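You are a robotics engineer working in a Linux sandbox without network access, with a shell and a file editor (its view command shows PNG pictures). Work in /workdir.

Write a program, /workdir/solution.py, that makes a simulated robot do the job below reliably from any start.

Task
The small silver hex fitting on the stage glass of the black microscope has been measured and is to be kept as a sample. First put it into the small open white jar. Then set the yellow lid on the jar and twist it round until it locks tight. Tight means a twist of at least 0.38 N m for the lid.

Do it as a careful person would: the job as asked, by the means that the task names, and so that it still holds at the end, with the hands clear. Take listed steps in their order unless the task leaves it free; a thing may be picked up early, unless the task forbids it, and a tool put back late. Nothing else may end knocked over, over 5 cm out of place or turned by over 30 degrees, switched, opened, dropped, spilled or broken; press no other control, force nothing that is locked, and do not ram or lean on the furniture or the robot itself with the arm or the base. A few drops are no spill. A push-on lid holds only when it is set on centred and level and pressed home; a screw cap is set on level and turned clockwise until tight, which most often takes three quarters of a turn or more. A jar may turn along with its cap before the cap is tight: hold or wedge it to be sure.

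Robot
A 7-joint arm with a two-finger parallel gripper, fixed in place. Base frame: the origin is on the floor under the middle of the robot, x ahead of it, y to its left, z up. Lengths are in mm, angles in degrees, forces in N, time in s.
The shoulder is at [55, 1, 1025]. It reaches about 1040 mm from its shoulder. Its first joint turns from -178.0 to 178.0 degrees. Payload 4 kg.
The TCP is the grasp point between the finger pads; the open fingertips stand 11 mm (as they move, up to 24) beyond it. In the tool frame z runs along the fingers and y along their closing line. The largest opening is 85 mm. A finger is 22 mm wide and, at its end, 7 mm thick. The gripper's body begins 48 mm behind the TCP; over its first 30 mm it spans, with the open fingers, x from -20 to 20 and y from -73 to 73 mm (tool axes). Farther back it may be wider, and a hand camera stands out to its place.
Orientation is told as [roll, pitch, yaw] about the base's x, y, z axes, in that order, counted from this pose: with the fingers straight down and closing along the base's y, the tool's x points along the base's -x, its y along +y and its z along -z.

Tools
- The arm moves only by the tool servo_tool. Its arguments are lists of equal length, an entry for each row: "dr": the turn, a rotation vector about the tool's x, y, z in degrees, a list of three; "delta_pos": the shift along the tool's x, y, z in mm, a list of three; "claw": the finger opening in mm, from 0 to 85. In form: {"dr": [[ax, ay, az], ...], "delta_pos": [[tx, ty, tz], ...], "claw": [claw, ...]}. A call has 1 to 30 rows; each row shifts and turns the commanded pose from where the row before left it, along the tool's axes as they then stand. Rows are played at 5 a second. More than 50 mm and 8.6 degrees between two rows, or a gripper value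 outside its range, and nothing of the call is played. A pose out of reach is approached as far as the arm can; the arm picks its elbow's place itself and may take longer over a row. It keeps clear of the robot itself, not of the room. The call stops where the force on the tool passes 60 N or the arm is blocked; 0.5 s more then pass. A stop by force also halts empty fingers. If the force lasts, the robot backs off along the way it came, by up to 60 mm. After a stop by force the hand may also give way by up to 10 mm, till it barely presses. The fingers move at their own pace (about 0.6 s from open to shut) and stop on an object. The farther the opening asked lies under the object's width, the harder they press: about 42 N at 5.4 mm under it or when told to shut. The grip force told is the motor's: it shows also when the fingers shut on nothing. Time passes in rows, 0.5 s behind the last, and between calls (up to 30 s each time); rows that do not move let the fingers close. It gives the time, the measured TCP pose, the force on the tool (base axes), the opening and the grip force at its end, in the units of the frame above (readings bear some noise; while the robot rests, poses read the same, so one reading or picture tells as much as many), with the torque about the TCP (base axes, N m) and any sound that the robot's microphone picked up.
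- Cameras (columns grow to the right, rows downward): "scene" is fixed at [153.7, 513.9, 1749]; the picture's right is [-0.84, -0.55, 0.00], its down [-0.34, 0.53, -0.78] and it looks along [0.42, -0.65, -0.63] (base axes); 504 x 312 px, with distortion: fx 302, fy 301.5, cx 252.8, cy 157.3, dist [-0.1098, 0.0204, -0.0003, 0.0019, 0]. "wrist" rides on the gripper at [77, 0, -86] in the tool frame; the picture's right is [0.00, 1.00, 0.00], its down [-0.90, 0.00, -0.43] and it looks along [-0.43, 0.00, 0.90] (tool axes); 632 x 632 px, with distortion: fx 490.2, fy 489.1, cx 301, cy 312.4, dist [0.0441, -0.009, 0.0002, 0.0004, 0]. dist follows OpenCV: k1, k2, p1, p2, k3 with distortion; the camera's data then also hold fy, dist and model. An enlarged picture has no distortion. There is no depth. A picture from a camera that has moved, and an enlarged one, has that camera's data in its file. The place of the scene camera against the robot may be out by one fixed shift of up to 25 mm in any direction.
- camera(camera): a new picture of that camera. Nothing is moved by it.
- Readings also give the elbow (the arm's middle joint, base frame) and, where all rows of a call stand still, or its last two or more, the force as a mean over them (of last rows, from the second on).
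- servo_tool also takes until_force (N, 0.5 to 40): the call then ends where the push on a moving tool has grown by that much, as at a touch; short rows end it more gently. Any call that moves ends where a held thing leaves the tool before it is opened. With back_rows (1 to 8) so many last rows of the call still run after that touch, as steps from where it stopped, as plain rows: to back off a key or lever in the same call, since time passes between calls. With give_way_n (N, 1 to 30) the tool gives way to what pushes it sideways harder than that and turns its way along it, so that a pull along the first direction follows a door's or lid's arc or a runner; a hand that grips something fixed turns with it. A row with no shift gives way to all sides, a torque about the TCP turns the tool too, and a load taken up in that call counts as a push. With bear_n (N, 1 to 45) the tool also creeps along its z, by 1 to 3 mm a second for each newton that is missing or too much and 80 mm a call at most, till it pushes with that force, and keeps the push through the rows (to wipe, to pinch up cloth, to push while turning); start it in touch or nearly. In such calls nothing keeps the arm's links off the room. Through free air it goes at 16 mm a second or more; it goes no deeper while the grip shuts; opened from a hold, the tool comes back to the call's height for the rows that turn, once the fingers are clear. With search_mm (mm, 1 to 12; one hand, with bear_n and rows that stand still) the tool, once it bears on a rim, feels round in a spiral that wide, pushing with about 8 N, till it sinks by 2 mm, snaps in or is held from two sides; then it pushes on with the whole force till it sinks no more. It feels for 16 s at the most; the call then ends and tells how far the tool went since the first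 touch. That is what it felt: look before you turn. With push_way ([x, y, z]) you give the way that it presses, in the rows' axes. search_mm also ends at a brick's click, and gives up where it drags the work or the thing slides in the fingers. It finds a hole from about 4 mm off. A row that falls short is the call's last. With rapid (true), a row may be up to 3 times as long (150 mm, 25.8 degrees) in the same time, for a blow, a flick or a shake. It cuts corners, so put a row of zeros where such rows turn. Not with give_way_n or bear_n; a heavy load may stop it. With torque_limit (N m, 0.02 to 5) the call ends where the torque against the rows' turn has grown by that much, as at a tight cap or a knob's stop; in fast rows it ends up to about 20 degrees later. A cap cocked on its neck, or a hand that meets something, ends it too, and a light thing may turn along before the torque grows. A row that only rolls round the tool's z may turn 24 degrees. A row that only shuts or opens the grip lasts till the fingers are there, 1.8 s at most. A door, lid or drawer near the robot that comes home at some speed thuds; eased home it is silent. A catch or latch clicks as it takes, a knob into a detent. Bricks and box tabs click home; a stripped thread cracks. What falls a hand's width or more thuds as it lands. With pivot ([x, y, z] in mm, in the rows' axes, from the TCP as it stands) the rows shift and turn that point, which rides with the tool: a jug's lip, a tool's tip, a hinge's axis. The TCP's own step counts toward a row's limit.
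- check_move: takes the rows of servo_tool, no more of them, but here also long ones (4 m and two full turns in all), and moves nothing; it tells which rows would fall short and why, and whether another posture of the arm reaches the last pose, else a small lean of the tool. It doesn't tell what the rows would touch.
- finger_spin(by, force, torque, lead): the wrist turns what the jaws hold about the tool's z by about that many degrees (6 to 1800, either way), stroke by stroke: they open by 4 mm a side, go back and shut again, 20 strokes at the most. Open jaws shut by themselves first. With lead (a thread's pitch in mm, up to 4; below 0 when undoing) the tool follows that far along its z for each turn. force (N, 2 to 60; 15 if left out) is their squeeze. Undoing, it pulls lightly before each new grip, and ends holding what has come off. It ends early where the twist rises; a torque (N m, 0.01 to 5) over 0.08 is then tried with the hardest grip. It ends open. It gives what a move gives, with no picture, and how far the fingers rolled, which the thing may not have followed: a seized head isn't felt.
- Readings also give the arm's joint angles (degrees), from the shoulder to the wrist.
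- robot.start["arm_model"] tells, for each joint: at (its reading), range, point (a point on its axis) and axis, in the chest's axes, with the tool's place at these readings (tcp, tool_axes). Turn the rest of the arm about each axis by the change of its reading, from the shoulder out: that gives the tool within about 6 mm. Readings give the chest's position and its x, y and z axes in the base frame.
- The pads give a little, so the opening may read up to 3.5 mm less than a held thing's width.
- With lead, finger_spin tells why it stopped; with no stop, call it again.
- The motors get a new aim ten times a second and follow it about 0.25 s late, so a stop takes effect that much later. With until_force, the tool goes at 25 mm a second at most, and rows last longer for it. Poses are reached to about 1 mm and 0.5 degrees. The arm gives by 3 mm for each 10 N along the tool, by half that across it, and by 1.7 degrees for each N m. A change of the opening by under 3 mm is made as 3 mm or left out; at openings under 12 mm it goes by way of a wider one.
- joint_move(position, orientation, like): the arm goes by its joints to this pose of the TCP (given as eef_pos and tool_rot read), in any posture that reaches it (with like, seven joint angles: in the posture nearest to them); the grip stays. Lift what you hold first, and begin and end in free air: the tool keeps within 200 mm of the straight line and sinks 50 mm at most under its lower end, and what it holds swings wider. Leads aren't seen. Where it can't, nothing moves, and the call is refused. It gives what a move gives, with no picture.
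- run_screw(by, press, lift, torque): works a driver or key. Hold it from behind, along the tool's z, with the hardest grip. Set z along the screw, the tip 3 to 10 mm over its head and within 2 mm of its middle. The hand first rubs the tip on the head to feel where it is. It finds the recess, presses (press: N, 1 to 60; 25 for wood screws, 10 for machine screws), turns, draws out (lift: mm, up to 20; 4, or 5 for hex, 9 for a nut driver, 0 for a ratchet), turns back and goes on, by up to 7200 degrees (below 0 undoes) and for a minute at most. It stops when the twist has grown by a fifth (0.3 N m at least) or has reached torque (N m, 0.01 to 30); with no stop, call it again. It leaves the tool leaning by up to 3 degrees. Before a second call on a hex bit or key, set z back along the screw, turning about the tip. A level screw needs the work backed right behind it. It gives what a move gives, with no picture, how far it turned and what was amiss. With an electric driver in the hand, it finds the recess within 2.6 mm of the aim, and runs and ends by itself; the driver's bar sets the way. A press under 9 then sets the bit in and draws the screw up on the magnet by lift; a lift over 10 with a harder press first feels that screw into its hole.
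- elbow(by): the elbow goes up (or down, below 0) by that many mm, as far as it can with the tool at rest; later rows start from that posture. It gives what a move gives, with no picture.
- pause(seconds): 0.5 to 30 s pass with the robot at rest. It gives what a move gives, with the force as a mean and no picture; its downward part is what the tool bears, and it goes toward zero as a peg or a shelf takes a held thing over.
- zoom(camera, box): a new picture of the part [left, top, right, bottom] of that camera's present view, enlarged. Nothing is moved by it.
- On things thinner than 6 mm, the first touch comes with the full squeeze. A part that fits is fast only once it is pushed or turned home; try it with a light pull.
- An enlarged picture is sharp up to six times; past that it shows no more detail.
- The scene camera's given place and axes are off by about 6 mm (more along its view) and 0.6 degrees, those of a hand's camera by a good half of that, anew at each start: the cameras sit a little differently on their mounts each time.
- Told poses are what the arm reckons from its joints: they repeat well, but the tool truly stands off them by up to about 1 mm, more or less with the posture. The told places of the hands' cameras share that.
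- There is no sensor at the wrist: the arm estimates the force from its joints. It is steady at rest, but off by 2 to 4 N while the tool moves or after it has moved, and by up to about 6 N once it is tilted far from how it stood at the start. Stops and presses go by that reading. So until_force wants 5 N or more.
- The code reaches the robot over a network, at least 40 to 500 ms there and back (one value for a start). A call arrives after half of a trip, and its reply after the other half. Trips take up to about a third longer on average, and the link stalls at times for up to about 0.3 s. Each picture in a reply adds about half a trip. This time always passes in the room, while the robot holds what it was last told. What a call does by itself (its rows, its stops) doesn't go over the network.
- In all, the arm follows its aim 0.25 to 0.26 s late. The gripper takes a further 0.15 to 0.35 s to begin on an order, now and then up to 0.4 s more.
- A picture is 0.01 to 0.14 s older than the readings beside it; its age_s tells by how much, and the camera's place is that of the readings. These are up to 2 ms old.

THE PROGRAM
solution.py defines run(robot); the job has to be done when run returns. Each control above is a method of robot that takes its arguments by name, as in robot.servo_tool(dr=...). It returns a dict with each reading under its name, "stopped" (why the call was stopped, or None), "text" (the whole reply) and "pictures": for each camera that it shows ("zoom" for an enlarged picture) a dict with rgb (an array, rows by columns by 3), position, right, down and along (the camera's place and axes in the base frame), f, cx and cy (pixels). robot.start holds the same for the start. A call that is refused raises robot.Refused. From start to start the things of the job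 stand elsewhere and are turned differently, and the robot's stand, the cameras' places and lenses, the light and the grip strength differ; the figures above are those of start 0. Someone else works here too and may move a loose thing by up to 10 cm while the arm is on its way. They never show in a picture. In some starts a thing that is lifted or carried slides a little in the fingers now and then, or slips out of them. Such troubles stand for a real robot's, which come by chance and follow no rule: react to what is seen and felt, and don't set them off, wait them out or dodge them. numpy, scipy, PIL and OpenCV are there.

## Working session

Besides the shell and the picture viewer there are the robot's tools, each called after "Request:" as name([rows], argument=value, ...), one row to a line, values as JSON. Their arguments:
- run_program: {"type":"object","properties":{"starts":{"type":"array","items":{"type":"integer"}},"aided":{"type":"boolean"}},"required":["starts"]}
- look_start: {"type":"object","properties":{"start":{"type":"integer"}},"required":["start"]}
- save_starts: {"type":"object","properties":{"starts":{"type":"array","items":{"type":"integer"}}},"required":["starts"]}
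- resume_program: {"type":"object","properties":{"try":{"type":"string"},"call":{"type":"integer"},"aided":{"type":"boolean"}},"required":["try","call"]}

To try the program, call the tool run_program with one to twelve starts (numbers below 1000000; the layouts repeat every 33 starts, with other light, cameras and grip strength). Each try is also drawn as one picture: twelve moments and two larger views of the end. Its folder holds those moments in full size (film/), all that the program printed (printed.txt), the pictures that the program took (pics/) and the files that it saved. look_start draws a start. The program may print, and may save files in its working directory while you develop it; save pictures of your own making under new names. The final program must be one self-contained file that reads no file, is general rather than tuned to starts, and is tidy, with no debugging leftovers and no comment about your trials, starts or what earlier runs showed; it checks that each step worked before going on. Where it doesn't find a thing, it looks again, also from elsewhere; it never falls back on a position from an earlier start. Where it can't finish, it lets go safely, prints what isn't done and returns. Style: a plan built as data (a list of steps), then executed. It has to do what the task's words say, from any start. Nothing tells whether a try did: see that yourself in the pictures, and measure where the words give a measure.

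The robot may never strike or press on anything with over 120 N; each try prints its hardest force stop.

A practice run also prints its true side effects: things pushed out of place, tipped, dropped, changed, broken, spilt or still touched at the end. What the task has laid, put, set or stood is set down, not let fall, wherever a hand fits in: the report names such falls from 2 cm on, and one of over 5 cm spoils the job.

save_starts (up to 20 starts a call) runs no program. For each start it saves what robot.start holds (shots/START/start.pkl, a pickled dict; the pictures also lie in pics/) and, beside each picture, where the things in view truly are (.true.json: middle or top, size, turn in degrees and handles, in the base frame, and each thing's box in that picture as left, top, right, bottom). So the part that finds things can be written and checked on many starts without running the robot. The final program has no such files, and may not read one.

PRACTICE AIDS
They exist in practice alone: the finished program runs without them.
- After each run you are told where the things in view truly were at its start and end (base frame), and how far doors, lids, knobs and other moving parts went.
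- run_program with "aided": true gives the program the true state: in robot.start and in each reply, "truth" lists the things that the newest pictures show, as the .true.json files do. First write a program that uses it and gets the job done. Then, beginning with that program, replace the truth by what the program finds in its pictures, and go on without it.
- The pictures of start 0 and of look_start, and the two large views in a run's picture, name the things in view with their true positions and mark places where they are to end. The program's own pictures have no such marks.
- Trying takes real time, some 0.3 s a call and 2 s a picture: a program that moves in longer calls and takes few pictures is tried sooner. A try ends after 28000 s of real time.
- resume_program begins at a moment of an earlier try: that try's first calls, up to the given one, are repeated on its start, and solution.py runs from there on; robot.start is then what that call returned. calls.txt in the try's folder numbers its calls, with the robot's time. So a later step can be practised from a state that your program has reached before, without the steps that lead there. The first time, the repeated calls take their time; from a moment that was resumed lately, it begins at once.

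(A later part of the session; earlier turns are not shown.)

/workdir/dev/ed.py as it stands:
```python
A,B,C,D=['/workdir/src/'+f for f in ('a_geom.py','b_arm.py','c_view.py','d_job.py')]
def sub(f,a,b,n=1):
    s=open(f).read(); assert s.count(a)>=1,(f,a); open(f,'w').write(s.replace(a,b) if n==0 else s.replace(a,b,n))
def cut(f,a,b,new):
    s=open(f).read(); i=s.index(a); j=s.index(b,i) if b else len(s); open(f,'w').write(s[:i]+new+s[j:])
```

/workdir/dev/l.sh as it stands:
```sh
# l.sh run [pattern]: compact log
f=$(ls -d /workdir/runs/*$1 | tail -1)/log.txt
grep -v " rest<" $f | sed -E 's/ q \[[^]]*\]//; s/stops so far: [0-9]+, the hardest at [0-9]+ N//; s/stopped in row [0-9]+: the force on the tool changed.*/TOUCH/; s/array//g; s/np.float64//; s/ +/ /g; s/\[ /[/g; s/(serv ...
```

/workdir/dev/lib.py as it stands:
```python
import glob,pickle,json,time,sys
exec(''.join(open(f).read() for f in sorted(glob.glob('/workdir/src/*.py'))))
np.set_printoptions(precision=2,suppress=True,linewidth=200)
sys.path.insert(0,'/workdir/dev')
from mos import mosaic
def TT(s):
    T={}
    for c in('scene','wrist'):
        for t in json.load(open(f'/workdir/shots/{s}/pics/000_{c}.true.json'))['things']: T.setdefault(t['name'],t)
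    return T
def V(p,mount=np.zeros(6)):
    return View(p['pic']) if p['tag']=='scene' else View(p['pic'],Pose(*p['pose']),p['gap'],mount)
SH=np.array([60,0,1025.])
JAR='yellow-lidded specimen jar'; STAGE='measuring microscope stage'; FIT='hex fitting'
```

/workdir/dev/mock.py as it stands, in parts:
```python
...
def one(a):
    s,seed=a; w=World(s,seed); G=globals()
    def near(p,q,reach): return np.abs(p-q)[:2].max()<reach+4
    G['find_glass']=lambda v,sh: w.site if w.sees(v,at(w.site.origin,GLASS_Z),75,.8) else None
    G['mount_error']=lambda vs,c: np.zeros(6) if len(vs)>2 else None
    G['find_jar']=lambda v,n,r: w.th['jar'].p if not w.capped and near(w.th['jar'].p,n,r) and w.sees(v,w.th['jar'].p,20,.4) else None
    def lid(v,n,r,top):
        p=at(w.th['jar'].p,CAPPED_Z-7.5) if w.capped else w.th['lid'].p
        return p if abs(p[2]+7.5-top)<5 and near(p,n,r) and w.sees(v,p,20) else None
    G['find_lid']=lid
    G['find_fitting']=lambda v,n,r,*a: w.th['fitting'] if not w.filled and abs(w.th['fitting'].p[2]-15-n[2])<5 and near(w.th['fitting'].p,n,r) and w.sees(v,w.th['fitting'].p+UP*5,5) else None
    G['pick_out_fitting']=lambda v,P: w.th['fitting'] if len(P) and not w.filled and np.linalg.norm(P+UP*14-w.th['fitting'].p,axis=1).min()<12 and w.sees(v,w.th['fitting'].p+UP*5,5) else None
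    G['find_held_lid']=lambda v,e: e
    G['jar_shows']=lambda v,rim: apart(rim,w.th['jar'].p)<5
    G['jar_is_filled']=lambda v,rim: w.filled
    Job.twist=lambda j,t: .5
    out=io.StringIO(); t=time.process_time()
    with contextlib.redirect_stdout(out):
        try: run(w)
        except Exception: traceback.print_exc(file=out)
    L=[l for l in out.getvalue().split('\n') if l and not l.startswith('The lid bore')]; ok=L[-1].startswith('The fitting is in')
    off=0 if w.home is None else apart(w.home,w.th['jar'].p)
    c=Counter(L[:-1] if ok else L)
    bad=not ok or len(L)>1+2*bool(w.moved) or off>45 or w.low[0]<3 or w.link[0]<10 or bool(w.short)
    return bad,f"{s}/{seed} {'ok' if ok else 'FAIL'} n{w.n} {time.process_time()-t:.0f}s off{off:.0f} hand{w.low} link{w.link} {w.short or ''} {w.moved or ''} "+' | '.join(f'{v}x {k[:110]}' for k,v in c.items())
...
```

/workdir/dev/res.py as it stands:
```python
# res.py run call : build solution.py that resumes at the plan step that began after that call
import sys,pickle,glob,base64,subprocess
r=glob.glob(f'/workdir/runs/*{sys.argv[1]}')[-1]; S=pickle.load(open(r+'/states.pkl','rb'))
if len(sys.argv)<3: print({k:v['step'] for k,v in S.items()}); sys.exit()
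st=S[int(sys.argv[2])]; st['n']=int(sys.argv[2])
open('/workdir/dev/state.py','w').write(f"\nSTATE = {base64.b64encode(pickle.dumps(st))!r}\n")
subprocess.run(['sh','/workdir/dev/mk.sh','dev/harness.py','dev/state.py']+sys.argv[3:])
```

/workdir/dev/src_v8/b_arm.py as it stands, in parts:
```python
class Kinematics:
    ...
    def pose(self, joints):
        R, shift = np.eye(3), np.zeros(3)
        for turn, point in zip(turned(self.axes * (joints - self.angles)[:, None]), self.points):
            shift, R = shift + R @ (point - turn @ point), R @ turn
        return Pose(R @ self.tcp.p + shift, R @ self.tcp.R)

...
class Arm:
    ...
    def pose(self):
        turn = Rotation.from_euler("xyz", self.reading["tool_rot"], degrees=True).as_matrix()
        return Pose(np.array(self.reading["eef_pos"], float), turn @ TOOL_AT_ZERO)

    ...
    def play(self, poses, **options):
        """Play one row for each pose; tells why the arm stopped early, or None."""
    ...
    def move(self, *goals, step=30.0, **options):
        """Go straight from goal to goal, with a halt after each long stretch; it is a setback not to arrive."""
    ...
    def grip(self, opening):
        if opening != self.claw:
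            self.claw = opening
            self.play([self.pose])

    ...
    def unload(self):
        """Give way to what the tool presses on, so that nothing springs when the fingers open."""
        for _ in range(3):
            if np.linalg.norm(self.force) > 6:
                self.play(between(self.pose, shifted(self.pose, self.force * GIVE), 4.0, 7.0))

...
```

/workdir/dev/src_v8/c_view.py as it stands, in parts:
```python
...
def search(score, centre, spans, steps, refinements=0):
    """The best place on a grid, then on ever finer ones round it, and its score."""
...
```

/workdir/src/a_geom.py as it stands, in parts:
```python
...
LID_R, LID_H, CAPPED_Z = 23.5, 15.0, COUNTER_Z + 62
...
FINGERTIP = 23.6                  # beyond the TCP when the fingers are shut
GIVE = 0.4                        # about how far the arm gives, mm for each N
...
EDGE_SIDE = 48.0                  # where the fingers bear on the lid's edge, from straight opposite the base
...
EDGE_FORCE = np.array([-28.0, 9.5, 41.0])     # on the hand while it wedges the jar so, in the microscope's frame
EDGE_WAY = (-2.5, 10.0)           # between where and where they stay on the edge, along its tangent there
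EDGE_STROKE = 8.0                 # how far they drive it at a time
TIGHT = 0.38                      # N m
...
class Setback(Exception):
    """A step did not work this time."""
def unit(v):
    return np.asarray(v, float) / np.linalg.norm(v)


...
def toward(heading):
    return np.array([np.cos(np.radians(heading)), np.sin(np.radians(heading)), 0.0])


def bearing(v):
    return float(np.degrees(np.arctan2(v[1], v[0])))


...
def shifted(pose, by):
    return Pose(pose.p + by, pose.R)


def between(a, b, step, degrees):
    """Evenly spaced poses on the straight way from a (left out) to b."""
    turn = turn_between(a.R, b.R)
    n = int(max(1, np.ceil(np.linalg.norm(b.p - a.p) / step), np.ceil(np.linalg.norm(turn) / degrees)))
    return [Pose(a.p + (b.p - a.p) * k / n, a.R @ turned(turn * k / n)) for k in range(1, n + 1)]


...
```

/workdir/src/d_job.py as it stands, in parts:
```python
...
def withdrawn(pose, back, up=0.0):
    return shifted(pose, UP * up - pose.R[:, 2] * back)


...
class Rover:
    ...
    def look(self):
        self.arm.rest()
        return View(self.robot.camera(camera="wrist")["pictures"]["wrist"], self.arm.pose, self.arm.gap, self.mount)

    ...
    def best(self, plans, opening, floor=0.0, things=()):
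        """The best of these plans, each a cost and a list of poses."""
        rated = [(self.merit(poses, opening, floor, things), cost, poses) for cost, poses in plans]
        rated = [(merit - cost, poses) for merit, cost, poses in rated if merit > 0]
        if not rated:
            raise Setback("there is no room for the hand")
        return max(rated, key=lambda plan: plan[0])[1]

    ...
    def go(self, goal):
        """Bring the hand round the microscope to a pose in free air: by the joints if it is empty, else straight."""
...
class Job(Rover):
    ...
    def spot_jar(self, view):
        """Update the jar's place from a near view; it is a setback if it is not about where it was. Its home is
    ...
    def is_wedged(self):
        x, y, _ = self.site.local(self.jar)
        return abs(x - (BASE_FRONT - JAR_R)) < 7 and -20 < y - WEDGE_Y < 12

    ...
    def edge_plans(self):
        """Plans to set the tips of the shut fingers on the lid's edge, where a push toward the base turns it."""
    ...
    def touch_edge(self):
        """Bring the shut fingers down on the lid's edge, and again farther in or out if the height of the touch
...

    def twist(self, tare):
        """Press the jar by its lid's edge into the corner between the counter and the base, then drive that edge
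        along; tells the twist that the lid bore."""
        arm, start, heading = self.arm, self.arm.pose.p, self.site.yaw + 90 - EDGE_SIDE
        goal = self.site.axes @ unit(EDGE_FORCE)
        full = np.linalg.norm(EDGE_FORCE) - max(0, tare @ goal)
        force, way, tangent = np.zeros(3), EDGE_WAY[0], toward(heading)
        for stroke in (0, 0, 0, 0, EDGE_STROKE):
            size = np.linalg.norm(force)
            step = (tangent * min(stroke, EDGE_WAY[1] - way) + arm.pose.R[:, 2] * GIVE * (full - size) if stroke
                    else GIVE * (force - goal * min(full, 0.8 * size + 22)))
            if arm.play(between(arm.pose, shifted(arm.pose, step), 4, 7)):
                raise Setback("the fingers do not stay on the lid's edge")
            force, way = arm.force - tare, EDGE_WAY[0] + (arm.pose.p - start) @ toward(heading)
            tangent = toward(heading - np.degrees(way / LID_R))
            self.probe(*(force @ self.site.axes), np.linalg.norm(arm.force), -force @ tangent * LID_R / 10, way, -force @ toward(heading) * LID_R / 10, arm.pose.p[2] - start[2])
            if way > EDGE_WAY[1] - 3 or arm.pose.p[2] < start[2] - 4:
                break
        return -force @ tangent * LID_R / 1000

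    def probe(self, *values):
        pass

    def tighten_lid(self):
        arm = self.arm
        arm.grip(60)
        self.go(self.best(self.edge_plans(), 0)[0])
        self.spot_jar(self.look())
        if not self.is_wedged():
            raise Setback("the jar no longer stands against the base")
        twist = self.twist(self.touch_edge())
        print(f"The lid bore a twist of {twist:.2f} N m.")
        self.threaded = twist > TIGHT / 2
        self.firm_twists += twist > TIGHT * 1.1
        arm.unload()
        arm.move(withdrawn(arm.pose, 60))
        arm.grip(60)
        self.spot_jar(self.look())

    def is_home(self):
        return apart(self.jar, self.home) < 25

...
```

Request:
run_program(starts=[37,38,55,62,35,40], aided=true)

```text
start 37: the program ran to its end; ended at 354 s after 190 calls; force stops 0; side effects: none; picture: runs/085_start37/film.png
truly, at the start (base frame, mm): hex fitting middle [743.0, -209.0, 1155.0], turned -68.0 degrees; yellow-lidded specimen jar middle [738.0, 131.0, 943.0], turned -35.0 degrees; measuring microscope lamp dial middle [591.0, -140.0, 978.0], turned to 180.0 degrees (shut 0.0, open 180.0); lid middle [550.0, 256.0, 921.0], turned -90.0 degrees; measuring microscope front feed screw middle [574.0, -313.0, 1062.0], turned to 0.0 degrees (shut -3600.0, open 3600.0)
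truly, at the end (base frame, mm): yellow-lidded specimen jar middle [737.0, 132.0, 943.0], turned 151.0 degrees; lid middle [737.0, 132.0, 968.0], turned -162.0 degrees; instrument case middle [900.0, 176.0, 944.0], turned -90.0 degrees; measuring microscope lamp dial middle [591.0, -140.0, 978.0], turned to 180.0 degrees (shut 0.0, open 180.0); third counter unit shallow drawer middle [680.0, 105.0, 766.0], slid to 0.0 (shut 0.0, open 394.0); instrument case middle [850.0, 376.0, 927.0], turned -93.0 degrees; measuring microscope cross slide middle [739.0, -250.0, 1062.0], slid to 0.0 (shut -20.0, open 20.0); measuring microscope stage middle [740.0, -251.0, 1114.0], slid to 0.0 (shut -20.0, open 20.0); micrometer case middle [650.0, 456.0, 926.0], turned -90.0 degrees; outside micrometer middle [650.0, 451.0, 935.0], turned -90.0 degrees; measuring microscope front feed screw middle [574.0, -313.0, 1062.0], turned to 0.0 degrees (shut -3600.0, open 3600.0)
truly, parts that move: measuring microscope lamp dial turns from 0 (shut) to 180 (open) degrees: 180 at the start, 180 to 180 on the way, 180 at the end; measuring microscope front feed screw turns from -3600 (shut) to 3600 (open) degrees: 0 at the start, 0 to 0 on the way, 0 at the end; measuring microscope head slides from 0 (shut) to 40 (open) mm: 10 at the start, 10 to 10 on the way, 10 at the end; measuring microscope stage slides from -20 (shut) to 20 (open) mm: 0 at the start, 0 to 0 on the way, 0 at the end; measuring microscope cross slide slides from -20 (shut) to 20 (open) mm: 0 at the start, 0 to 0 on the way, 0 at the end; third counter unit shallow drawer slides from 0 (shut) to 394 (open) mm: 0 at the start, 0 to 0 on the way, 0 at the end; measuring microscope focus screw turns from 0 (shut) to 1440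 (open) degrees: 360 at the start, 360 to 360 on the way, 360 at the end; measuring microscope side feed screw turns from -3600 (shut) to 3600 (open) degrees: 0 at the start, 0 to 0 on the way, 0 at the end

start 38: the program ran to its end; ended at 403 s after 220 calls; force stops 0; side effects: none; picture: runs/085_start38/film.png
truly, at the start (base frame, mm): hex fitting middle [706.0, -202.0, 1155.0], turned 80.0 degrees; yellow-lidded specimen jar middle [769.0, 34.0, 943.0], turned 45.0 degrees; measuring microscope lamp dial middle [591.0, -140.0, 978.0], turned to 180.0 degrees (shut 0.0, open 180.0); lid middle [550.0, 256.0, 921.0], turned -90.0 degrees; measuring microscope front feed screw middle [574.0, -313.0, 1062.0], turned to 0.0 degrees (shut -3600.0, open 3600.0); measuring microscope stage middle [740.0, -251.0, 1114.0], slid to 0.0 (shut -20.0, open 20.0)
truly, at the end (base frame, mm): yellow-lidded specimen jar middle [820.0, 12.0, 943.0], turned 129.0 degrees; lid middle [820.0, 12.0, 968.0], turned 110.0 degrees; instrument case middle [900.0, 176.0, 944.0], turned -90.0 degrees; measuring microscope stage middle [740.0, -251.0, 1114.0], slid to 0.0 (shut -20.0, open 20.0); measuring microscope front feed screw middle [574.0, -313.0, 1062.0], turned to 0.0 degrees (shut -3600.0, open 3600.0); measuring microscope head middle [785.0, -250.0, 1423.0], slid to 10.0 (shut 0.0, open 40.0)
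truly, parts that move: measuring microscope lamp dial turns from 0 (shut) to 180 (open) degrees: 180 at the start, 180 to 180 on the way, 180 at the end; measuring microscope front feed screw turns from -3600 (shut) to 3600 (open) degrees: 0 at the start, 0 to 0 on the way, 0 at the end; measuring microscope stage slides from -20 (shut) to 20 (open) mm: 0 at the start, 0 to 0 on the way, 0 at the end; measuring microscope head slides from 0 (shut) to 40 (open) mm: 10 at the start, 10 to 10 on the way, 10 at the end; measuring microscope cross slide slides from -20 (shut) to 20 (open) mm: 0 at the start, 0 to 0 on the way, 0 at the end; third counter unit shallow drawer slides from 0 (shut) to 394 (open) mm: 0 at the start, 0 to 0 on the way, 0 at the end; measuring microscope side feed screw turns from -3600 (shut) to 3600 (open) degrees: 0 at the start, 0 to 0 on the way, 0 at the end

start 55: the program ran to its end; ended at 498 s after 232 calls; force stops 0; side effects: none; picture: runs/085_start55/film.png
truly, at the start (base frame, mm): hex fitting middle [507.0, 450.0, 1155.0], turned -92.0 degrees; yellow-lidded specimen jar middle [214.0, 570.0, 943.0], turned -121.0 degrees; measuring microscope front feed screw middle [513.0, 324.0, 1062.0], turned to 0.0 degrees (shut -3600.0, open 3600.0); measuring microscope lamp dial middle [340.0, 341.0, 978.0], turned to 180.0 degrees (shut 0.0, open 180.0)
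truly, at the end (base frame, mm): yellow-lidded specimen jar middle [203.0, 573.0, 943.0], turned 7.0 degrees; lid middle [203.0, 573.0, 968.0], turned 129.0 degrees; instrument case middle [110.0, 613.0, 944.0], turned 0.0 degrees; measuring microscope cross slide middle [450.0, 489.0, 1062.0], slid to 0.0 (shut -20.0, open 20.0); measuring microscope stage middle [451.0, 490.0, 1114.0], slid to 0.0 (shut -20.0, open 20.0); measuring microscope lamp dial middle [340.0, 341.0, 978.0], turned to 180.0 degrees (shut 0.0, open 180.0); micrometer case middle [-170.0, 363.0, 926.0], turned 0.0 degrees; measuring microscope head middle [450.0, 535.0, 1423.0], slid to 10.0 (shut 0.0, open 40.0)
truly, parts that move: measuring microscope front feed screw turns from -3600 (shut) to 3600 (open) degrees: 0 at the start, 0 to 0 on the way, 0 at the end; measuring microscope lamp dial turns from 0 (shut) to 180 (open) degrees: 180 at the start, 180 to 180 on the way, 180 at the end; measuring microscope head slides from 0 (shut) to 40 (open) mm: 10 at the start, 10 to 10 on the way, 10 at the end; measuring microscope stage slides from -20 (shut) to 20 (open) mm: 0 at the start, 0 to 0 on the way, 0 at the end; measuring microscope cross slide slides from -20 (shut) to 20 (open) mm: 0 at the start, 0 to 0 on the way, 0 at the end; third counter unit shallow drawer slides from 0 (shut) to 394 (open) mm: 0 at the start, 0 to 0 on the way, 0 at the end; measuring microscope side feed screw turns from -3600 (shut) to 3600 (open) degrees: 0 at the start, 0 to 0 on the way, 0 at the end; measuring microscope power button slides from 0 (shut) to 3 (open) mm: -0 at the start, -0 to -0 on the way, -0 at the end

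start 62: the program ran to its end; ended at 690 s after 352 calls; force stops 0; side effects: none; picture: runs/085_start62/film.png
truly, at the start (base frame, mm): hex fitting middle [768.0, 40.0, 1155.0], turned 116.0 degrees; yellow-lidded specimen jar middle [578.0, 225.0, 943.0], turned 66.0 degrees; measuring microscope lamp dial middle [552.0, 0.0, 978.0], turned to 180.0 degrees (shut 0.0, open 180.0); measuring microscope front feed screw middle [662.0, -134.0, 1062.0], turned to 0.0 degrees (shut -3600.0, open 3600.0); measuring microscope stage middle [736.0, 28.0, 1114.0], slid to 0.0 (shut -20.0, open 20.0); measuring microscope cross slide middle [735.0, 27.0, 1062.0], slid to 0.0 (shut -20.0, open 20.0); lid middle [332.0, 163.0, 921.0], turned -45.0 degrees; measuring microscope head middle [767.0, 60.0, 1423.0], slid to 10.0 (shut 0.0, open 40.0)
truly, at the end (base frame, mm): yellow-lidded specimen jar middle [571.0, 234.0, 943.0], turned 63.0 degrees; lid middle [571.0, 234.0, 968.0], turned 59.0 degrees; instrument case middle [636.0, 353.0, 944.0], turned -45.0 degrees; instrument case middle [460.0, 460.0, 927.0], turned -48.0 degrees; measuring microscope cross slide middle [735.0, 27.0, 1062.0], slid to 0.0 (shut -20.0, open 20.0); measuring microscope stage middle [736.0, 28.0, 1114.0], slid to 0.0 (shut -20.0, open 20.0); micrometer case middle [262.0, 375.0, 926.0], turned -45.0 degrees; measuring microscope front feed screw middle [662.0, -134.0, 1062.0], turned to 0.0 degrees (shut -3600.0, open 3600.0)
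truly, parts that move: measuring microscope lamp dial turns from 0 (shut) to 180 (open) degrees: 180 at the start, 180 to 180 on the way, 180 at the end; measuring microscope front feed screw turns from -3600 (shut) to 3600 (open) degrees: 0 at the start, 0 to 0 on the way, 0 at the end; measuring microscope stage slides from -20 (shut) to 20 (open) mm: 0 at the start, 0 to 0 on the way, 0 at the end; measuring microscope cross slide slides from -20 (shut) to 20 (open) mm: 0 at the start, 0 to 0 on the way, 0 at the end; measuring microscope head slides from 0 (shut) to 40 (open) mm: 10 at the start, 10 to 10 on the way, 10 at the end; measuring microscope side feed screw turns from -3600 (shut) to 3600 (open) degrees: 0 at the start, 0 to 0 on the way, 0 at the end; fourth counter unit shallow drawer slides from 0 (shut) to 394 (open) mm: 0 at the start, 0 to 0 on the way, 0 at the end

start 35: the program ran to its end; ended at 461 s after 228 calls; force stops 0; side effects: none; picture: runs/085_start35/film.png
truly, at the start (base frame, mm): hex fitting middle [328.0, -718.0, 1155.0], turned -107.0 degrees; yellow-lidded specimen jar middle [424.0, -482.0, 943.0], turned 18.0 degrees
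truly, at the end (base frame, mm): yellow-lidded specimen jar middle [428.0, -478.0, 943.0], turned 101.0 degrees; lid middle [428.0, -478.0, 968.0], turned 115.0 degrees; measuring microscope lamp dial middle [354.0, -552.0, 978.0], turned to 180.0 degrees (shut 0.0, open 180.0); measuring microscope cross slide middle [381.0, -735.0, 1062.0], slid to 0.0 (shut -20.0, open 20.0); measuring microscope stage middle [381.0, -736.0, 1114.0], slid to 0.0 (shut -20.0, open 20.0); third counter unit shallow drawer middle [591.0, -442.0, 766.0], slid to 0.0 (shut 0.0, open 394.0); instrument case middle [759.0, -632.0, 944.0], turned -135.0 degrees; micrometer case middle [781.0, -257.0, 926.0], turned -135.0 degrees; outside micrometer middle [777.0, -261.0, 935.0], turned -135.0 degrees; instrument case middle [865.0, -455.0, 927.0], turned -138.0 degrees
truly, parts that move: measuring microscope lamp dial turns from 0 (shut) to 180 (open) degrees: 180 at the start, 180 to 180 on the way, 180 at the end; third counter unit shallow drawer slides from 0 (shut) to 394 (open) mm: 0 at the start, 0 to 0 on the way, 0 at the end; measuring microscope cross slide slides from -20 (shut) to 20 (open) mm: 0 at the start, 0 to 0 on the way, 0 at the end; measuring microscope stage slides from -20 (shut) to 20 (open) mm: 0 at the start, 0 to 0 on the way, 0 at the end; measuring microscope front feed screw turns from -3600 (shut) to 3600 (open) degrees: 0 at the start, 0 to 0 on the way, 0 at the end; fourth counter unit shallow drawer slides from 0 (shut) to 394 (open) mm: 0 at the start, 0 to 0 on the way, 0 at the end; measuring microscope head slides from 0 (shut) to 40 (open) mm: 10 at the start, 10 to 10 on the way, 10 at the end; measuring microscope side feed screw turns from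 -3600 (shut) to 3600 (open) degrees: 0 at the start, 0 to 0 on the way, 0 at the end

start 40: the program ran to its end; ended at 316 s after 187 calls; force stops 0; side effects: none; picture: runs/085_start40/film.png
truly, at the start (base frame, mm): hex fitting middle [639.0, 37.0, 1155.0], turned -128.0 degrees; yellow-lidded specimen jar middle [409.0, 467.0, 943.0], turned 63.0 degrees; measuring microscope lamp dial middle [441.0, 160.0, 978.0], turned to 180.0 degrees (shut 0.0, open 180.0); measuring microscope stage middle [590.0, 49.0, 1114.0], slid to 0.0 (shut -20.0, open 20.0); measuring microscope front feed screw middle [424.0, -13.0, 1062.0], turned to 0.0 degrees (shut -3600.0, open 3600.0); measuring microscope cross slide middle [589.0, 50.0, 1062.0], slid to 0.0 (shut -20.0, open 20.0); lid middle [495.0, 470.0, 921.0], turned -90.0 degrees; third counter unit shallow drawer middle [530.0, 405.0, 766.0], slid to 0.0 (shut 0.0, open 394.0); measuring microscope head middle [635.0, 50.0, 1423.0], slid to 10.0 (shut 0.0, open 40.0)
truly, at the end (base frame, mm): yellow-lidded specimen jar middle [410.0, 467.0, 943.0], turned -113.0 degrees; lid middle [410.0, 467.0, 968.0], turned -135.0 degrees; micrometer case middle [595.0, 670.0, 926.0], turned -90.0 degrees; outside micrometer middle [595.0, 665.0, 935.0], turned -90.0 degrees
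truly, parts that move: measuring microscope lamp dial turns from 0 (shut) to 180 (open) degrees: 180 at the start, 180 to 180 on the way, 180 at the end; measuring microscope stage slides from -20 (shut) to 20 (open) mm: 0 at the start, 0 to 0 on the way, 0 at the end; measuring microscope front feed screw turns from -3600 (shut) to 3600 (open) degrees: 0 at the start, 0 to 0 on the way, 0 at the end; measuring microscope cross slide slides from -20 (shut) to 20 (open) mm: 0 at the start, 0 to 0 on the way, 0 at the end; third counter unit shallow drawer slides from 0 (shut) to 394 (open) mm: 0 at the start, 0 to 0 on the way, 0 at the end; measuring microscope head slides from 0 (shut) to 40 (open) mm: 10 at the start, 10 to 10 on the way, 10 at the end; measuring microscope side feed screw turns from -3600 (shut) to 3600 (open) degrees: 0 at the start, 0 to 0 on the way, 0 at the end; measuring microscope focus screw turns from 0 (shut) to 1440 (open) degrees: 360 at the start, 360 to 360 on the way, 360 at the end
```

```bash
cd /workdir; python dev/sum.py 085; python dev/tw.py 085
```

```text
085_start35 fsmfmfmftptsrwtttB grip 38 fill 0.18 REL 27 14 +13 DONE | make room round the jar:  (stopped in row 6: the held thing left the tool) | make room round the jar: the jar is not where it was | T 0.53 N m. | T 0.52 N m. | T 0.49 N m.
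085_start37 fsmftptsrwtttB grip 33 fill 0.19 REL 62 47 +15 DONE | T 0.45 N m. | T 0.51 N m. | T 0.43 N m.
085_start38 fsmfmftptsrwtttBfB grip 26 fill 0.19 REL -4 -19 +15 DONE | make room round the jar: the jar is not where it was | T 0.53 N m. | T 0.51 N m. | T 0.60 N m. | put the jar back:  (stopped in row 4: the held thing left the tool)
085_start40 fsftptsrwtttB grip 38 fill 0.14 REL -7 -22 +15 DONE | T 0.59 N m. | T 0.61 N m. | T 0.54 N m.
085_start55 fsmftptsrwtttB grip 40 fill 0.23 REL 134 122 +12 DONE | T 0.48 N m. | T 0.52 N m. | T 0.50 N m.
085_start62 fsmftpfmftsrwtttttttwtt grip 35 fill 0.14 REL 8 -4 +12 FAIL | put the fitting into the jar: the jar is not where it was | T 0.35 N m. | T 0.37 N m. | T 0.38 N m. | T 0.38 N m. | T 0.36 N m. | T 0.38 N m. | T 0.37 N m. | T 0.44 N m. | T 0.45 N m. | Not done: twist the lid tight; put the jar back.
085_start35 z [993.9] err [0.3 1.2] REL [26, 15] moved [-2. -3.] sink 0.9
     T 12 18 27 32 53 | s -2 -2 -2 -1 2
085_start35 z [994.0] err [-0.1  1.3] REL [15, 14] moved [-1. -1.] sink 0.8
     T 10 20 26 28 52 | s -2 -2 -2 -2 -0
085_start35 z [993.8] err [0.5 2. ] REL [14, 13] moved [-1. -2.] sink 1.4
     T 10 16 22 28 49 | s -2 -2 -2 -3 -0
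085_start37 z [995.3] err [-0.7  0.2] REL [61, 48] moved [-2. -6.] sink 1.1
     T 6 18 21 38 45 | s -2 -0 4 5 11
085_start37 z [994.3] err [-0.8  0.3] REL [48, 47] moved [ 2. -2.] sink 1.0
     T 6 20 30 33 51 | s -1 -1 -1 -1 -0
085_start37 z [994.7] err [-0.5  0. ] REL [47, 48] moved [-0. -5.] sink 0.8
     T 15 21 25 21 44 | s -3 -3 -5 -6 2
085_start38 z [994.3] err [-1.1  1.3] REL [-4, -17] moved [-1. -3.] sink 1.0
     T 7 21 30 30 53 | s -2 -1 -1 -1 3
085_start38 z [993.0] err [-1.5  0.7] REL [-17, -18] moved [ 0. -1.] sink 1.2
     T 8 18 25 28 51 | s -2 -2 -2 -2 2
085_start38 z [993.6] err [-1.1  1.2] REL [-18, -19] moved [ 0. -2.] sink 1.3
     T 11 20 28 33 60 | s -2 -1 -0 0 3
085_start40 z [994.8] err [ 0.  -0.6] REL [-7, -21] moved [-0. -3.] sink 1.7
     T 16 26 33 37 60 | s -2 -1 0 1 7
085_start40 z [994.0] err [-0.6 -1.1] REL [-21, -22] moved [-1. -1.] sink 1.0
     T 13 25 37 35 62 | s -2 -1 -1 -1 3
085_start40 z [994.8] err [-1.  -0.2] REL [-22, -22] moved [ 0. -2.] sink 1.0
     T 12 25 40 34 54 | s -1 -0 0 1 9
085_start55 z [994.2] err [-2.2 -1.2] REL [133, 122] moved [ 1. -0.] sink 1.1
     T 5 10 18 25 48 | s -2 -2 -2 -2 4
085_start55 z [993.9] err [-1.7 -1.3] REL [122, 123] moved [1. 1.] sink 1.4
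     T 9 14 20 25 52 | s -2 -2 -2 -2 1
085_start55 z [994.0] err [-1.7 -0.1] REL [123, 123] moved [ 1. -1.] sink 1.5
     T 8 13 18 26 50 | s -3 -3 -3 -3 -1
085_start62 z [994.4] err [-1.7 -0.3] REL [9, -1] moved [ 3. -1.] sink 1.6
     T 5 9 17 20 35 | s -2 -2 -2 -2 2
085_start62 z [994.3] err [-0.8  1.1] REL [-1, -1] moved [ 2. -3.] sink 1.3
     T 4 10 14 21 38 | s -3 -3 -3 -3 1
085_start62 z [994.2] err [-0.6  0.3] REL [-1, -3] moved [ 2. -2.] sink 1.5
     T 6 7 10 14 38 | s -3 -5 -5 -5 -3
085_start62 z [994.7] err [0.1 0.2] REL [-3, -3] moved [ 2. -1.] sink 1.2
     T 6 14 15 18 38 | s -3 -4 -4 -4 -2
085_start62 z [993.9] err [-1.4 -0.1] REL [-3, -4] moved [ 4. -3.] sink 1.4
     T 6 12 11 15 36 | s -3 -3 -3 -3 1
085_start62 z [995.0] err [-0.1  0.2] REL [-4, -4] moved [ 2. -2.] sink 1.5
     T 7 9 10 15 38 | s -3 -4 -4 -4 -2
085_start62 z [994.3] err [-0.8  0.4] REL [-4, -4] moved [ 2. -3.] sink 1.2
     T 6 8 13 16 37 | s -2 -2 -3 -3 -1
085_start62 z [994.5] err [-0.7  0.5] REL [-5, -4] moved [ 4. -5.] sink 1.0
     T 6 12 18 22 44 | s -2 -2 -3 -3 -1
085_start62 z [994.1] err [-0.3  0.6] REL [-4, -4, -4, -4, -4] moved [ -9. 287.] sink 1.2
     T 0 9 14 19 45 | s -3 -3 -3 -3 0
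```

```bash
cd /workdir; sh dev/l.sh 085_start62 "." 150 | awk '/STEP twist/{n++} n==1||n==3' | cut -c1-140 | grep -v "find_lid"; grep "^# probe" runs/085_start55/log.txt | head -10;  grep "^# probe" runs/085_start40/log.txt | head -5
```

```text
STEP twist the lid tight call 143
144 t326 grip<tighten_lid<action [555.6 -80. 1083.8] h57.0 t30.3 r-0.3 F [-1.3 1.1 1. ] Tz -0.08 g 62.0 0.0 
145 t333 swing<swing_to<go [504.2 -47.5 1044.6] h-37.7 t35.0 r-21.3 F [-2.9 -0.5 1.2] Tz 0.11 g 62.0 0.0 
147 PIC 25 tighten_lid<action fit[568, -47, 933]y-40t0 jar[576, -48, 943]y-101t0 lid[576, -48, 968]y-92t0 REL 9
148 t337 grip<touch_edge<tighten_lid [504.2 -47.6 1044.5] h-37.6 t35.0 r-21.3 F [-3.1 -0.4 1.1] Tz 0.1 g 0.0 26.2 
149 t340 move<settle<touch_edge [537.9 -49.5 1002.1] h-37.5 t35.0 r-20.9 F [-2.6 -2.1 3.3] Tz 0.18 g 0.0 26.0 
151 t344 feel<touch_edge<tighten_lid [538.5 -49.5 994.4] h-37.4 t35.3 r-21.1 F [-4. -1.7 3. ] Tz 0.18 g 0.0 26.5 TOUCH
152 t346 twist<tighten_lid<action [539.8 -48.9 993.6] h-37.6 t35.3 r-20.9 F [-11.6 -4.4 14.5] Tz 0.1 g 0.0 25.0 
# probe [-8.1 4.7 11.2 19.1 5. -1.8 6.7 -0.8]
153 t347 twist<tighten_lid<action [541. -49.2 993.4] h-37.7 t35.8 r-21.2 F [-22.2 -6.5 24.3] Tz -0.22 g 0.0 25.0 
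# probe [-17.1 10.7 21. 33.5 8.9 -2.1 12.9 -1. ]
154 t348 twist<tighten_lid<action [541.5 -49.4 993. ] h-37.9 t36.3 r-21.4 F [-25.4 -10.3 34.2] Tz -0.12 g 0.0 25.2 
# probe [-22. 10.3 30.9 43.8 17.1 -2.2 22.2 -1.4]
155 t350 twist<tighten_lid<action [542.1 -49.7 992.8] h-38.0 t36.6 r-21.6 F [-27. -12. 37.6] Tz -0.18 g 0.0 25.1 
# probe [-24.3 10.2 34.3 47.8 20.3 -2.5 26.4 -1.6]
156 t351 twist<tighten_lid<action [541.9 -45.5 992.8] h-38.3 t36.7 r-21.5 F [-26.4 -14.2 39.4] Tz -0.07 g 0.0 25.1 
# probe [-25.5 8.3 36.1 49.5 35.3 1.7 31.5 -1.6]
The lid bore a twist of 0.35 N m.
157 t353 unload<tighten_lid<action [539. -40.9 993.1] h-37.4 t35.8 r-21.3 F [-4.6 -1.5 9.4] Tz -0.25 g 0.0 24.6 
158 t354 unload<tighten_lid<action [536.7 -39.6 992.9] h-37.4 t35.3 r-21.0 F [-1.3 0.2 6.4] Tz -0.01 g 0.0 26.6 
159 t355 unload<tighten_lid<action [535.6 -38.5 992.6] h-37.4 t35.0 r-21.0 F [-3.1 -0.3 2.7] Tz -0.04 g 0.0 25.8 
160 t357 move<tighten_lid<action [501.2 -36.9 1042.7] h-37.4 t35.0 r-21.0 F [-2.4 -1.3 -0.1] Tz 0.23 g 0.0 26.0 
161 t358 grip<tighten_lid<action [501.4 -36.8 1042.3] h-37.4 t35.0 r-21.0 F [-2.4 -1.4 -0.3] Tz 0.24 g 60.8 0.1 
163 PIC 26 tighten_lid<action fit[570, -47, 933]y-48t0 jar[578, -50, 943]y-110t0 lid[578, -50, 968]y-111t0 REL -1
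STEP twist the lid tight call 182
183 t391 swing<swing_to<go [508.5 -51.3 1044.3] h-37.5 t34.9 r-20.9 F [-3.9 0.1 2.2] Tz -0.05 g 60.1 0.1 
185 PIC 29 tighten_lid<action fit[574, -48, 933]y-63t0 jar[580, -52, 943]y-124t0 lid[580, -52, 968]y-125t0 REL -1
186 t395 grip<touch_edge<tighten_lid [508.4 -51. 1044.5] h-37.5 t34.9 r-20.9 F [-3.9 0.3 2.3] Tz -0.07 g 0.0 28.0 
187 t399 move<settle<touch_edge [542.8 -53.2 1001.8] h-37.5 t34.9 r-21.2 F [-2.6 0.6 2.4] Tz -0.11 g 0.0 27.8 
189 t403 feel<touch_edge<tighten_lid [542.8 -52.4 994.2] h-37.4 t35.2 r-21.4 F [-3.8 -1.3 3.4] Tz 0.14 g 0.0 28.2 TOUCH
190 t404 twist<tighten_lid<action [544.8 -53.1 993.5] h-37.4 t35.6 r-21.5 F [-10.6 -2.7 14.4] Tz 0.1 g 0.0 24.7 
# probe [-7.9 3.4 12.1 18.1 6.1 -3.1 8.6 -0.7]
191 t406 twist<tighten_lid<action [546.7 -54.7 993.4] h-37.7 t36.1 r-21.7 F [-21.4 -5.1 25.1] Tz -0.29 g 0.0 24.9 
# probe [-17.3 9.3 22.8 33.4 6.8 -4.6 15.5 -0.8]
192 t407 twist<tighten_lid<action [547.2 -55.1 993. ] h-37.8 t36.4 r-21.8 F [-27.6 -7.7 33. ] Tz -0.37 g 0.0 25.5 
# probe [-23.5 11.8 30.7 43.7 9.8 -5. 22.4 -1.2]
193 t408 twist<tighten_lid<action [547.5 -55.2 992.7] h-37.9 t36.8 r-22.0 F [-28.3 -9.6 35.8] Tz -0.32 g 0.0 25.0 
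# probe [-25.3 11. 33.5 46.6 13.7 -5.1 26.9 -1.5]
194 t409 twist<tighten_lid<action [547.3 -52.8 992.8] h-38.4 t37.1 r-22.0 F [-29.5 -17.5 38.7] Tz -0.16 g 0.0 25.1 
# probe [-31.8 6.3 36.4 51.7 38.4 -2.7 45.6 -1.4]
The lid bore a twist of 0.38 N m.
195 t411 unload<tighten_lid<action [542.3 -46.5 992.8] h-37.3 t36.0 r-21.7 F [-3.4 -0.3 11.6] Tz -0.16 g 0.0 24.7 
196 t413 unload<tighten_lid<action [540.5 -44.4 991.7] h-37.4 t35.3 r-21.5 F [-2.7 -1.4 3.2] Tz 0.07 g 0.0 28.3 
197 t414 move<tighten_lid<action [505.7 -42.8 1040.3] h-37.4 t35.2 r-21.4 F [-2.7 0.6 2.1] Tz -0.01 g 0.0 27.7 
198 t416 grip<tighten_lid<action [505.8 -42.9 1040.2] h-37.4 t35.2 r-21.4 F [-2.5 0.6 2.2] Tz -0.01 g 60.5 0.0 
200 PIC 30 tighten_lid<action fit[577, -49, 933]y-70t0 jar[582, -54, 943]y-131t0 lid[582, -54, 968]y-134t0 REL -3
# probe [-8.3  4.8 13.  14.9  4.7 -2.4  7.  -0.4]
# probe [-16.7   9.1  25.2  30.3  10.5  -2.4  14.8  -0.7]
# probe [-25.4  12.5  34.1  43.1  18.5  -2.3  24.6  -1.1]
# probe [-26.8  11.3  37.2  46.   24.6  -1.6  29.   -1. ]
# probe [-30.5  10.5  39.7  50.   47.6   4.1  36.7  -1.1]
# probe [-11.3   5.2  13.9  17.3   9.2  -2.   11.5  -0.5]
# probe [-19.5   9.7  25.1  31.9  13.9  -2.3  18.7  -0.9]
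# probe [-26.6  12.6  35.8  45.   20.   -2.4  26.5  -1.3]
# probe [-25.9   9.5  36.6  44.6  24.8  -2.2  30.2  -1.4]
# probe [-34.1   7.1  42.7  54.   51.8   1.3  48.3  -1.3]
# probe [-12.6   2.7  14.1  16.8  16.2  -1.5  17.9  -0.9]
# probe [-19.5   4.7  28.   32.2  25.6  -0.7  26.8  -1.1]
# probe [-24.9   7.3  39.7  45.2  32.8   0.3  32.1  -1.7]
# probe [-28.4   9.2  40.8  48.3  37.    0.7  35.2  -1.6]
# probe [-31.5   7.1  42.4  51.   59.5   6.6  44.   -1.5]
```

```bash
cd /workdir; cat > dev/tw2.py <<'E'
# tw2.py runs: twist estimators against the true turn of the lid
import sys,glob,re,numpy as np
rows=[]
def tw(h): return np.array([np.cos(np.radians(h)),np.sin(np.radians(h))])
for r in sys.argv[1:]:
  side={'082':47,'083':40,'084':47}.get(r,64 if int(r)<82 else 48)
  for d in sorted(glob.glob(f'/workdir/runs/{r}_start*')):
    L=open(d+'/log.txt').read().split('\n'); rel0=None
    yaw=[float(m[1]) for l in L for m in [re.search(r'find_glass \(array.*\), (?:np.float64\()?([-\d.]+)',l)] if m]; yaw=round(yaw[0]/45)*45 if yaw else 45
    for i in [i for i,l in enumerate(L) if l.startswith('STEP twist')]:
        j=next((k for k in range(i+1,len(L)) if L[k].startswith('STEP')),len(L))
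        B=L[i:j]; rel=[int(m[1]) for l in B if 'PIC' in l and 'tighten' in l for m in [re.search(r'REL (-?\d+)',l)] if m][:2]
        se=[np.array(m[1].split(),float) for l in B for m in [re.search(r'find_lid \[([^]]*)\]',l)] if m][:2]
        pr=[np.array(m[1].split(),float) for l in B for m in [re.search(r'# probe \[([^]]*)\]',l)] if m]
        if len(rel)<2 or len(se)<2 or not pr: continue
        if rel0 is None: rel0=rel[0]
        mv=(se[1]-se[0])[:2]@tw(yaw+90-side); f=pr[-1]; way=f[5]
        T=lambda w: -f[:2]@tw(90-side-np.degrees(w/23.5))*23.5/1000
        rows.append((int(r),int(d.split('start')[1]),(rel0-rel[1]+180)%360-180,(rel[0]-rel[1]+180)%360-180,way,mv,T(0),T(way),T(way-mv),T((way-mv)/2),T((way-mv+2.5)/2),T(np.clip(way-mv,0,5))))
R=np.array(rows); np.set_printoptions(precision=3,suppress=True,linewidth=200)
for name,sel in (('adv',R[:,3]>=2),('still',R[:,3]<2),('adv new',(R[:,3]>=2)&(R[:,0]>83)),('still new',(R[:,3]<2)&(R[:,0]>83))):
    S=R[sel]; e=S[:,6:]-(0.095+0.027*S[:,2:3]); print(name,len(S),'bias',e.mean(0),'sd',e.std(0),'corr',np.array([np.corrcoef(S[:,2],S[:,k])[0,1] for k in range(6,12)]))
print(R[R[:,0]>83].round(2))
E
python dev/tw2.py 075 077 078 079 081 082 083 084 085
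```

```text
adv 44 bias [-0.078  0.079  0.113  0.03   0.054  0.025] sd [0.1   0.09  0.092 0.086 0.091 0.111] corr [0.293 0.518 0.522 0.473 0.457 0.311]
still 44 bias [0.014 0.084 0.117 0.071 0.099 0.093] sd [0.138 0.135 0.136 0.132 0.134 0.142] corr [-0.06   0.011  0.002 -0.025 -0.021 -0.024]
adv new 8 bias [-0.061  0.05   0.096  0.025  0.054  0.037] sd [0.115 0.06  0.065 0.069 0.071 0.108] corr [-0.22   0.598  0.652  0.304  0.284 -0.031]
still new 19 bias [0.006 0.038 0.072 0.04  0.072 0.066] sd [0.076 0.072 0.061 0.061 0.062 0.064] corr [0.014 0.439 0.443 0.285 0.271 0.321]
[[84.   34.   14.   14.   11.8  -2.14  0.21  0.49  0.53  0.39  0.42  0.34]
 [84.   34.   14.    0.    7.    0.73  0.4   0.6   0.59  0.5   0.53  0.55]
 [84.   34.   13.   -1.    1.7  -0.88  0.49  0.54  0.56  0.53  0.56  0.56]
 [85.   35.   11.   11.    1.9  -2.26  0.47  0.53  0.58  0.53  0.56  0.58]
 [85.   35.   12.    1.   -0.4  -1.07  0.53  0.52  0.55  0.54  0.58  0.55]
 [85.   35.   13.    1.   -0.1  -0.9   0.49  0.49  0.52  0.51  0.54  0.52]
 [85.   37.   13.   13.   11.2  -5.35  0.21  0.45  0.53  0.4   0.42  0.33]
 [85.   37.   14.    1.   -0.2  -0.13  0.52  0.51  0.52  0.52  0.55  0.52]
 [85.   37.   13.   -1.    1.5  -3.76  0.4   0.43  0.52  0.46  0.49  0.52]
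 [85.   38.   13.   13.    3.4  -2.25  0.44  0.53  0.59  0.52  0.55  0.57]
 [85.   38.   14.    1.    1.9  -0.65  0.46  0.51  0.53  0.49  0.53  0.53]
 [85.   38.   15.    1.    3.1  -1.14  0.51  0.6   0.63  0.57  0.61  0.63]
 [85.   40.   14.   14.    6.6  -2.37  0.44  0.59  0.64  0.55  0.58  0.56]
 [85.   40.   15.    1.    2.9  -1.32  0.54  0.62  0.65  0.6   0.63  0.65]
 [85.   40.   15.    0.    8.6  -1.38  0.34  0.54  0.56  0.46  0.49  0.46]
 [85.   55.   11.   11.    4.1  -1.09  0.37  0.48  0.5   0.44  0.47  0.5 ]
 [85.   55.   10.   -1.    1.3   0.2   0.48  0.52  0.51  0.5   0.53  0.51]
 [85.   55.   10.    0.   -1.   -1.61  0.53  0.5   0.54  0.53  0.57  0.54]
 [85.   62.   10.   10.    1.7  -0.44  0.31  0.35  0.36  0.34  0.37  0.36]
 [85.   62.   10.    0.    0.9  -2.88  0.35  0.38  0.45  0.4   0.43  0.45]
 [85.   62.   12.    2.   -2.7  -1.87  0.46  0.38  0.43  0.45  0.48  0.46]
 [85.   62.   12.    0.   -1.9  -1.21  0.43  0.38  0.41  0.42  0.46  0.43]
 [85.   62.   13.    1.    1.2  -2.49  0.33  0.36  0.42  0.38  0.41  0.42]
 [85.   62.   13.    0.   -1.5  -1.58  0.42  0.38  0.42  0.42  0.45  0.42]
 [85.   62.   13.    0.   -1.2  -2.89  0.4   0.37  0.44  0.42  0.45  0.44]
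 [85.   62.   13.   -1.   -0.8  -4.56  0.46  0.44  0.53  0.49  0.52  0.53]
 [85.   62.   13.    0.    0.2   0.47  0.44  0.45  0.44  0.44  0.47  0.44]]
```

```bash
cd /workdir; cat > /tmp/e.py <<'E'
exec(open('dev/ed.py').read())
sub(A,'EDGE_STROKE = 8.0                 # how far they drive it at a time','EDGE_STROKES = (8.0, 5.0)         # by which they drive it along')
cut(D,'    def twist(self, tare):','    def is_home(self','''    def twist(self, tare):
        """Press the jar by its lid's edge into the corner between the counter and the base, then drive that edge
        along; tells where the fingertips were after each push, and the force on them."""
        arm, start, tangent = self.arm, self.arm.pose.p, toward(self.site.yaw + 90 - EDGE_SIDE)
        goal, force, pushes = self.site.axes @ unit(EDGE_FORCE), np.zeros(3), []
        full = np.linalg.norm(EDGE_FORCE) - max(0, tare @ goal)
        for stroke in (0, 0, 0, 0, *EDGE_STROKES):
            size, left = np.linalg.norm(force), np.ptp(EDGE_WAY) - (arm.pose.p - start) @ tangent
            if left < 3 or arm.pose.p[2] < start[2] - 4:
                break
            step = (tangent * min(stroke, left) + arm.pose.R[:, 2] * GIVE * (full - size) if stroke
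                    else GIVE * (force - goal * min(full, 0.8 * size + 22)))
            if arm.play(between(arm.pose, shifted(arm.pose, step), 4, 7)):
                raise Setback("the fingers do not stay on the lid's edge")
            force = arm.force - tare
            pushes.append((arm.pose.p + arm.pose.R[:, 2] * FINGERTIP, force))
            self.probe(*(force @ self.site.axes), np.linalg.norm(arm.force), np.cross(toward(bearing(pushes[-1][0] - self.jar)), force)[2] * LID_R / 10, EDGE_WAY[0] + (arm.pose.p - start) @ tangent, -force @ tangent * LID_R / 10, arm.pose.p[2] - start[2])
        return pushes

    def probe(self, *values):
        pass

    def tighten_lid(self):
        arm = self.arm
        arm.grip(60)
        self.go(self.best(self.edge_plans(), 0)[0])
        self.spot_jar(self.look())
        if not self.is_wedged():
            raise Setback("the jar no longer stands against the base")
        pushes = self.twist(self.touch_edge())
        arm.unload()
        arm.move(withdrawn(arm.pose, 60))
        arm.grip(60)
        self.spot_jar(self.look())
        twist = max(np.cross(toward(bearing(tip - self.jar)), force)[2] for tip, force in pushes) * LID_R / 1000
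        print(f"The lid bore a twist of {twist:.2f} N m.")
        self.threaded = twist > TIGHT / 2
        self.firm_twists += twist > TIGHT * 1.1

''')
E
python /tmp/e.py; sed -i 's/Job.twist=lambda j,t: .5/Job.twist=lambda j,t: [(j.jar+(20,0,0),np.array([0,22.,0]))]/' dev/mock.py; python dev/res.py 085_start55 | tail -c 400;  python dev/res.py 085_start62 | tail -c 600
```

```text
{0: 'find the microscope', 16: 'survey the counter', 32: 'make room round the jar', 49: 'find the fitting', 78: 'take the fitting', 87: 'put the fitting into the jar', 101: 'take the lid', 109: 'set the lid on the jar', 118: 'run the lid down its thread', 138: 'wedge the jar', 160: 'twist the lid tight', 179: 'twist the lid tight', 197: 'twist the lid tight', 215: 'put the jar back'}
, 7: 'survey the counter', 23: 'make room round the jar', 40: 'find the fitting', 45: 'take the fitting', 54: 'put the fitting into the jar', 69: 'find the jar', 73: 'make room round the jar', 90: 'find the fitting', 94: 'take the lid', 101: 'set the lid on the jar', 106: 'run the lid down its thread', 122: 'wedge the jar', 143: 'twist the lid tight', 163: 'twist the lid tight', 182: 'twist the lid tight', 200: 'twist the lid tight', 218: 'twist the lid tight', 237: 'twist the lid tight', 256: 'twist the lid tight', 275: 'wedge the jar', 296: 'twist the lid tight', 316: 'twist the lid tight'}
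```

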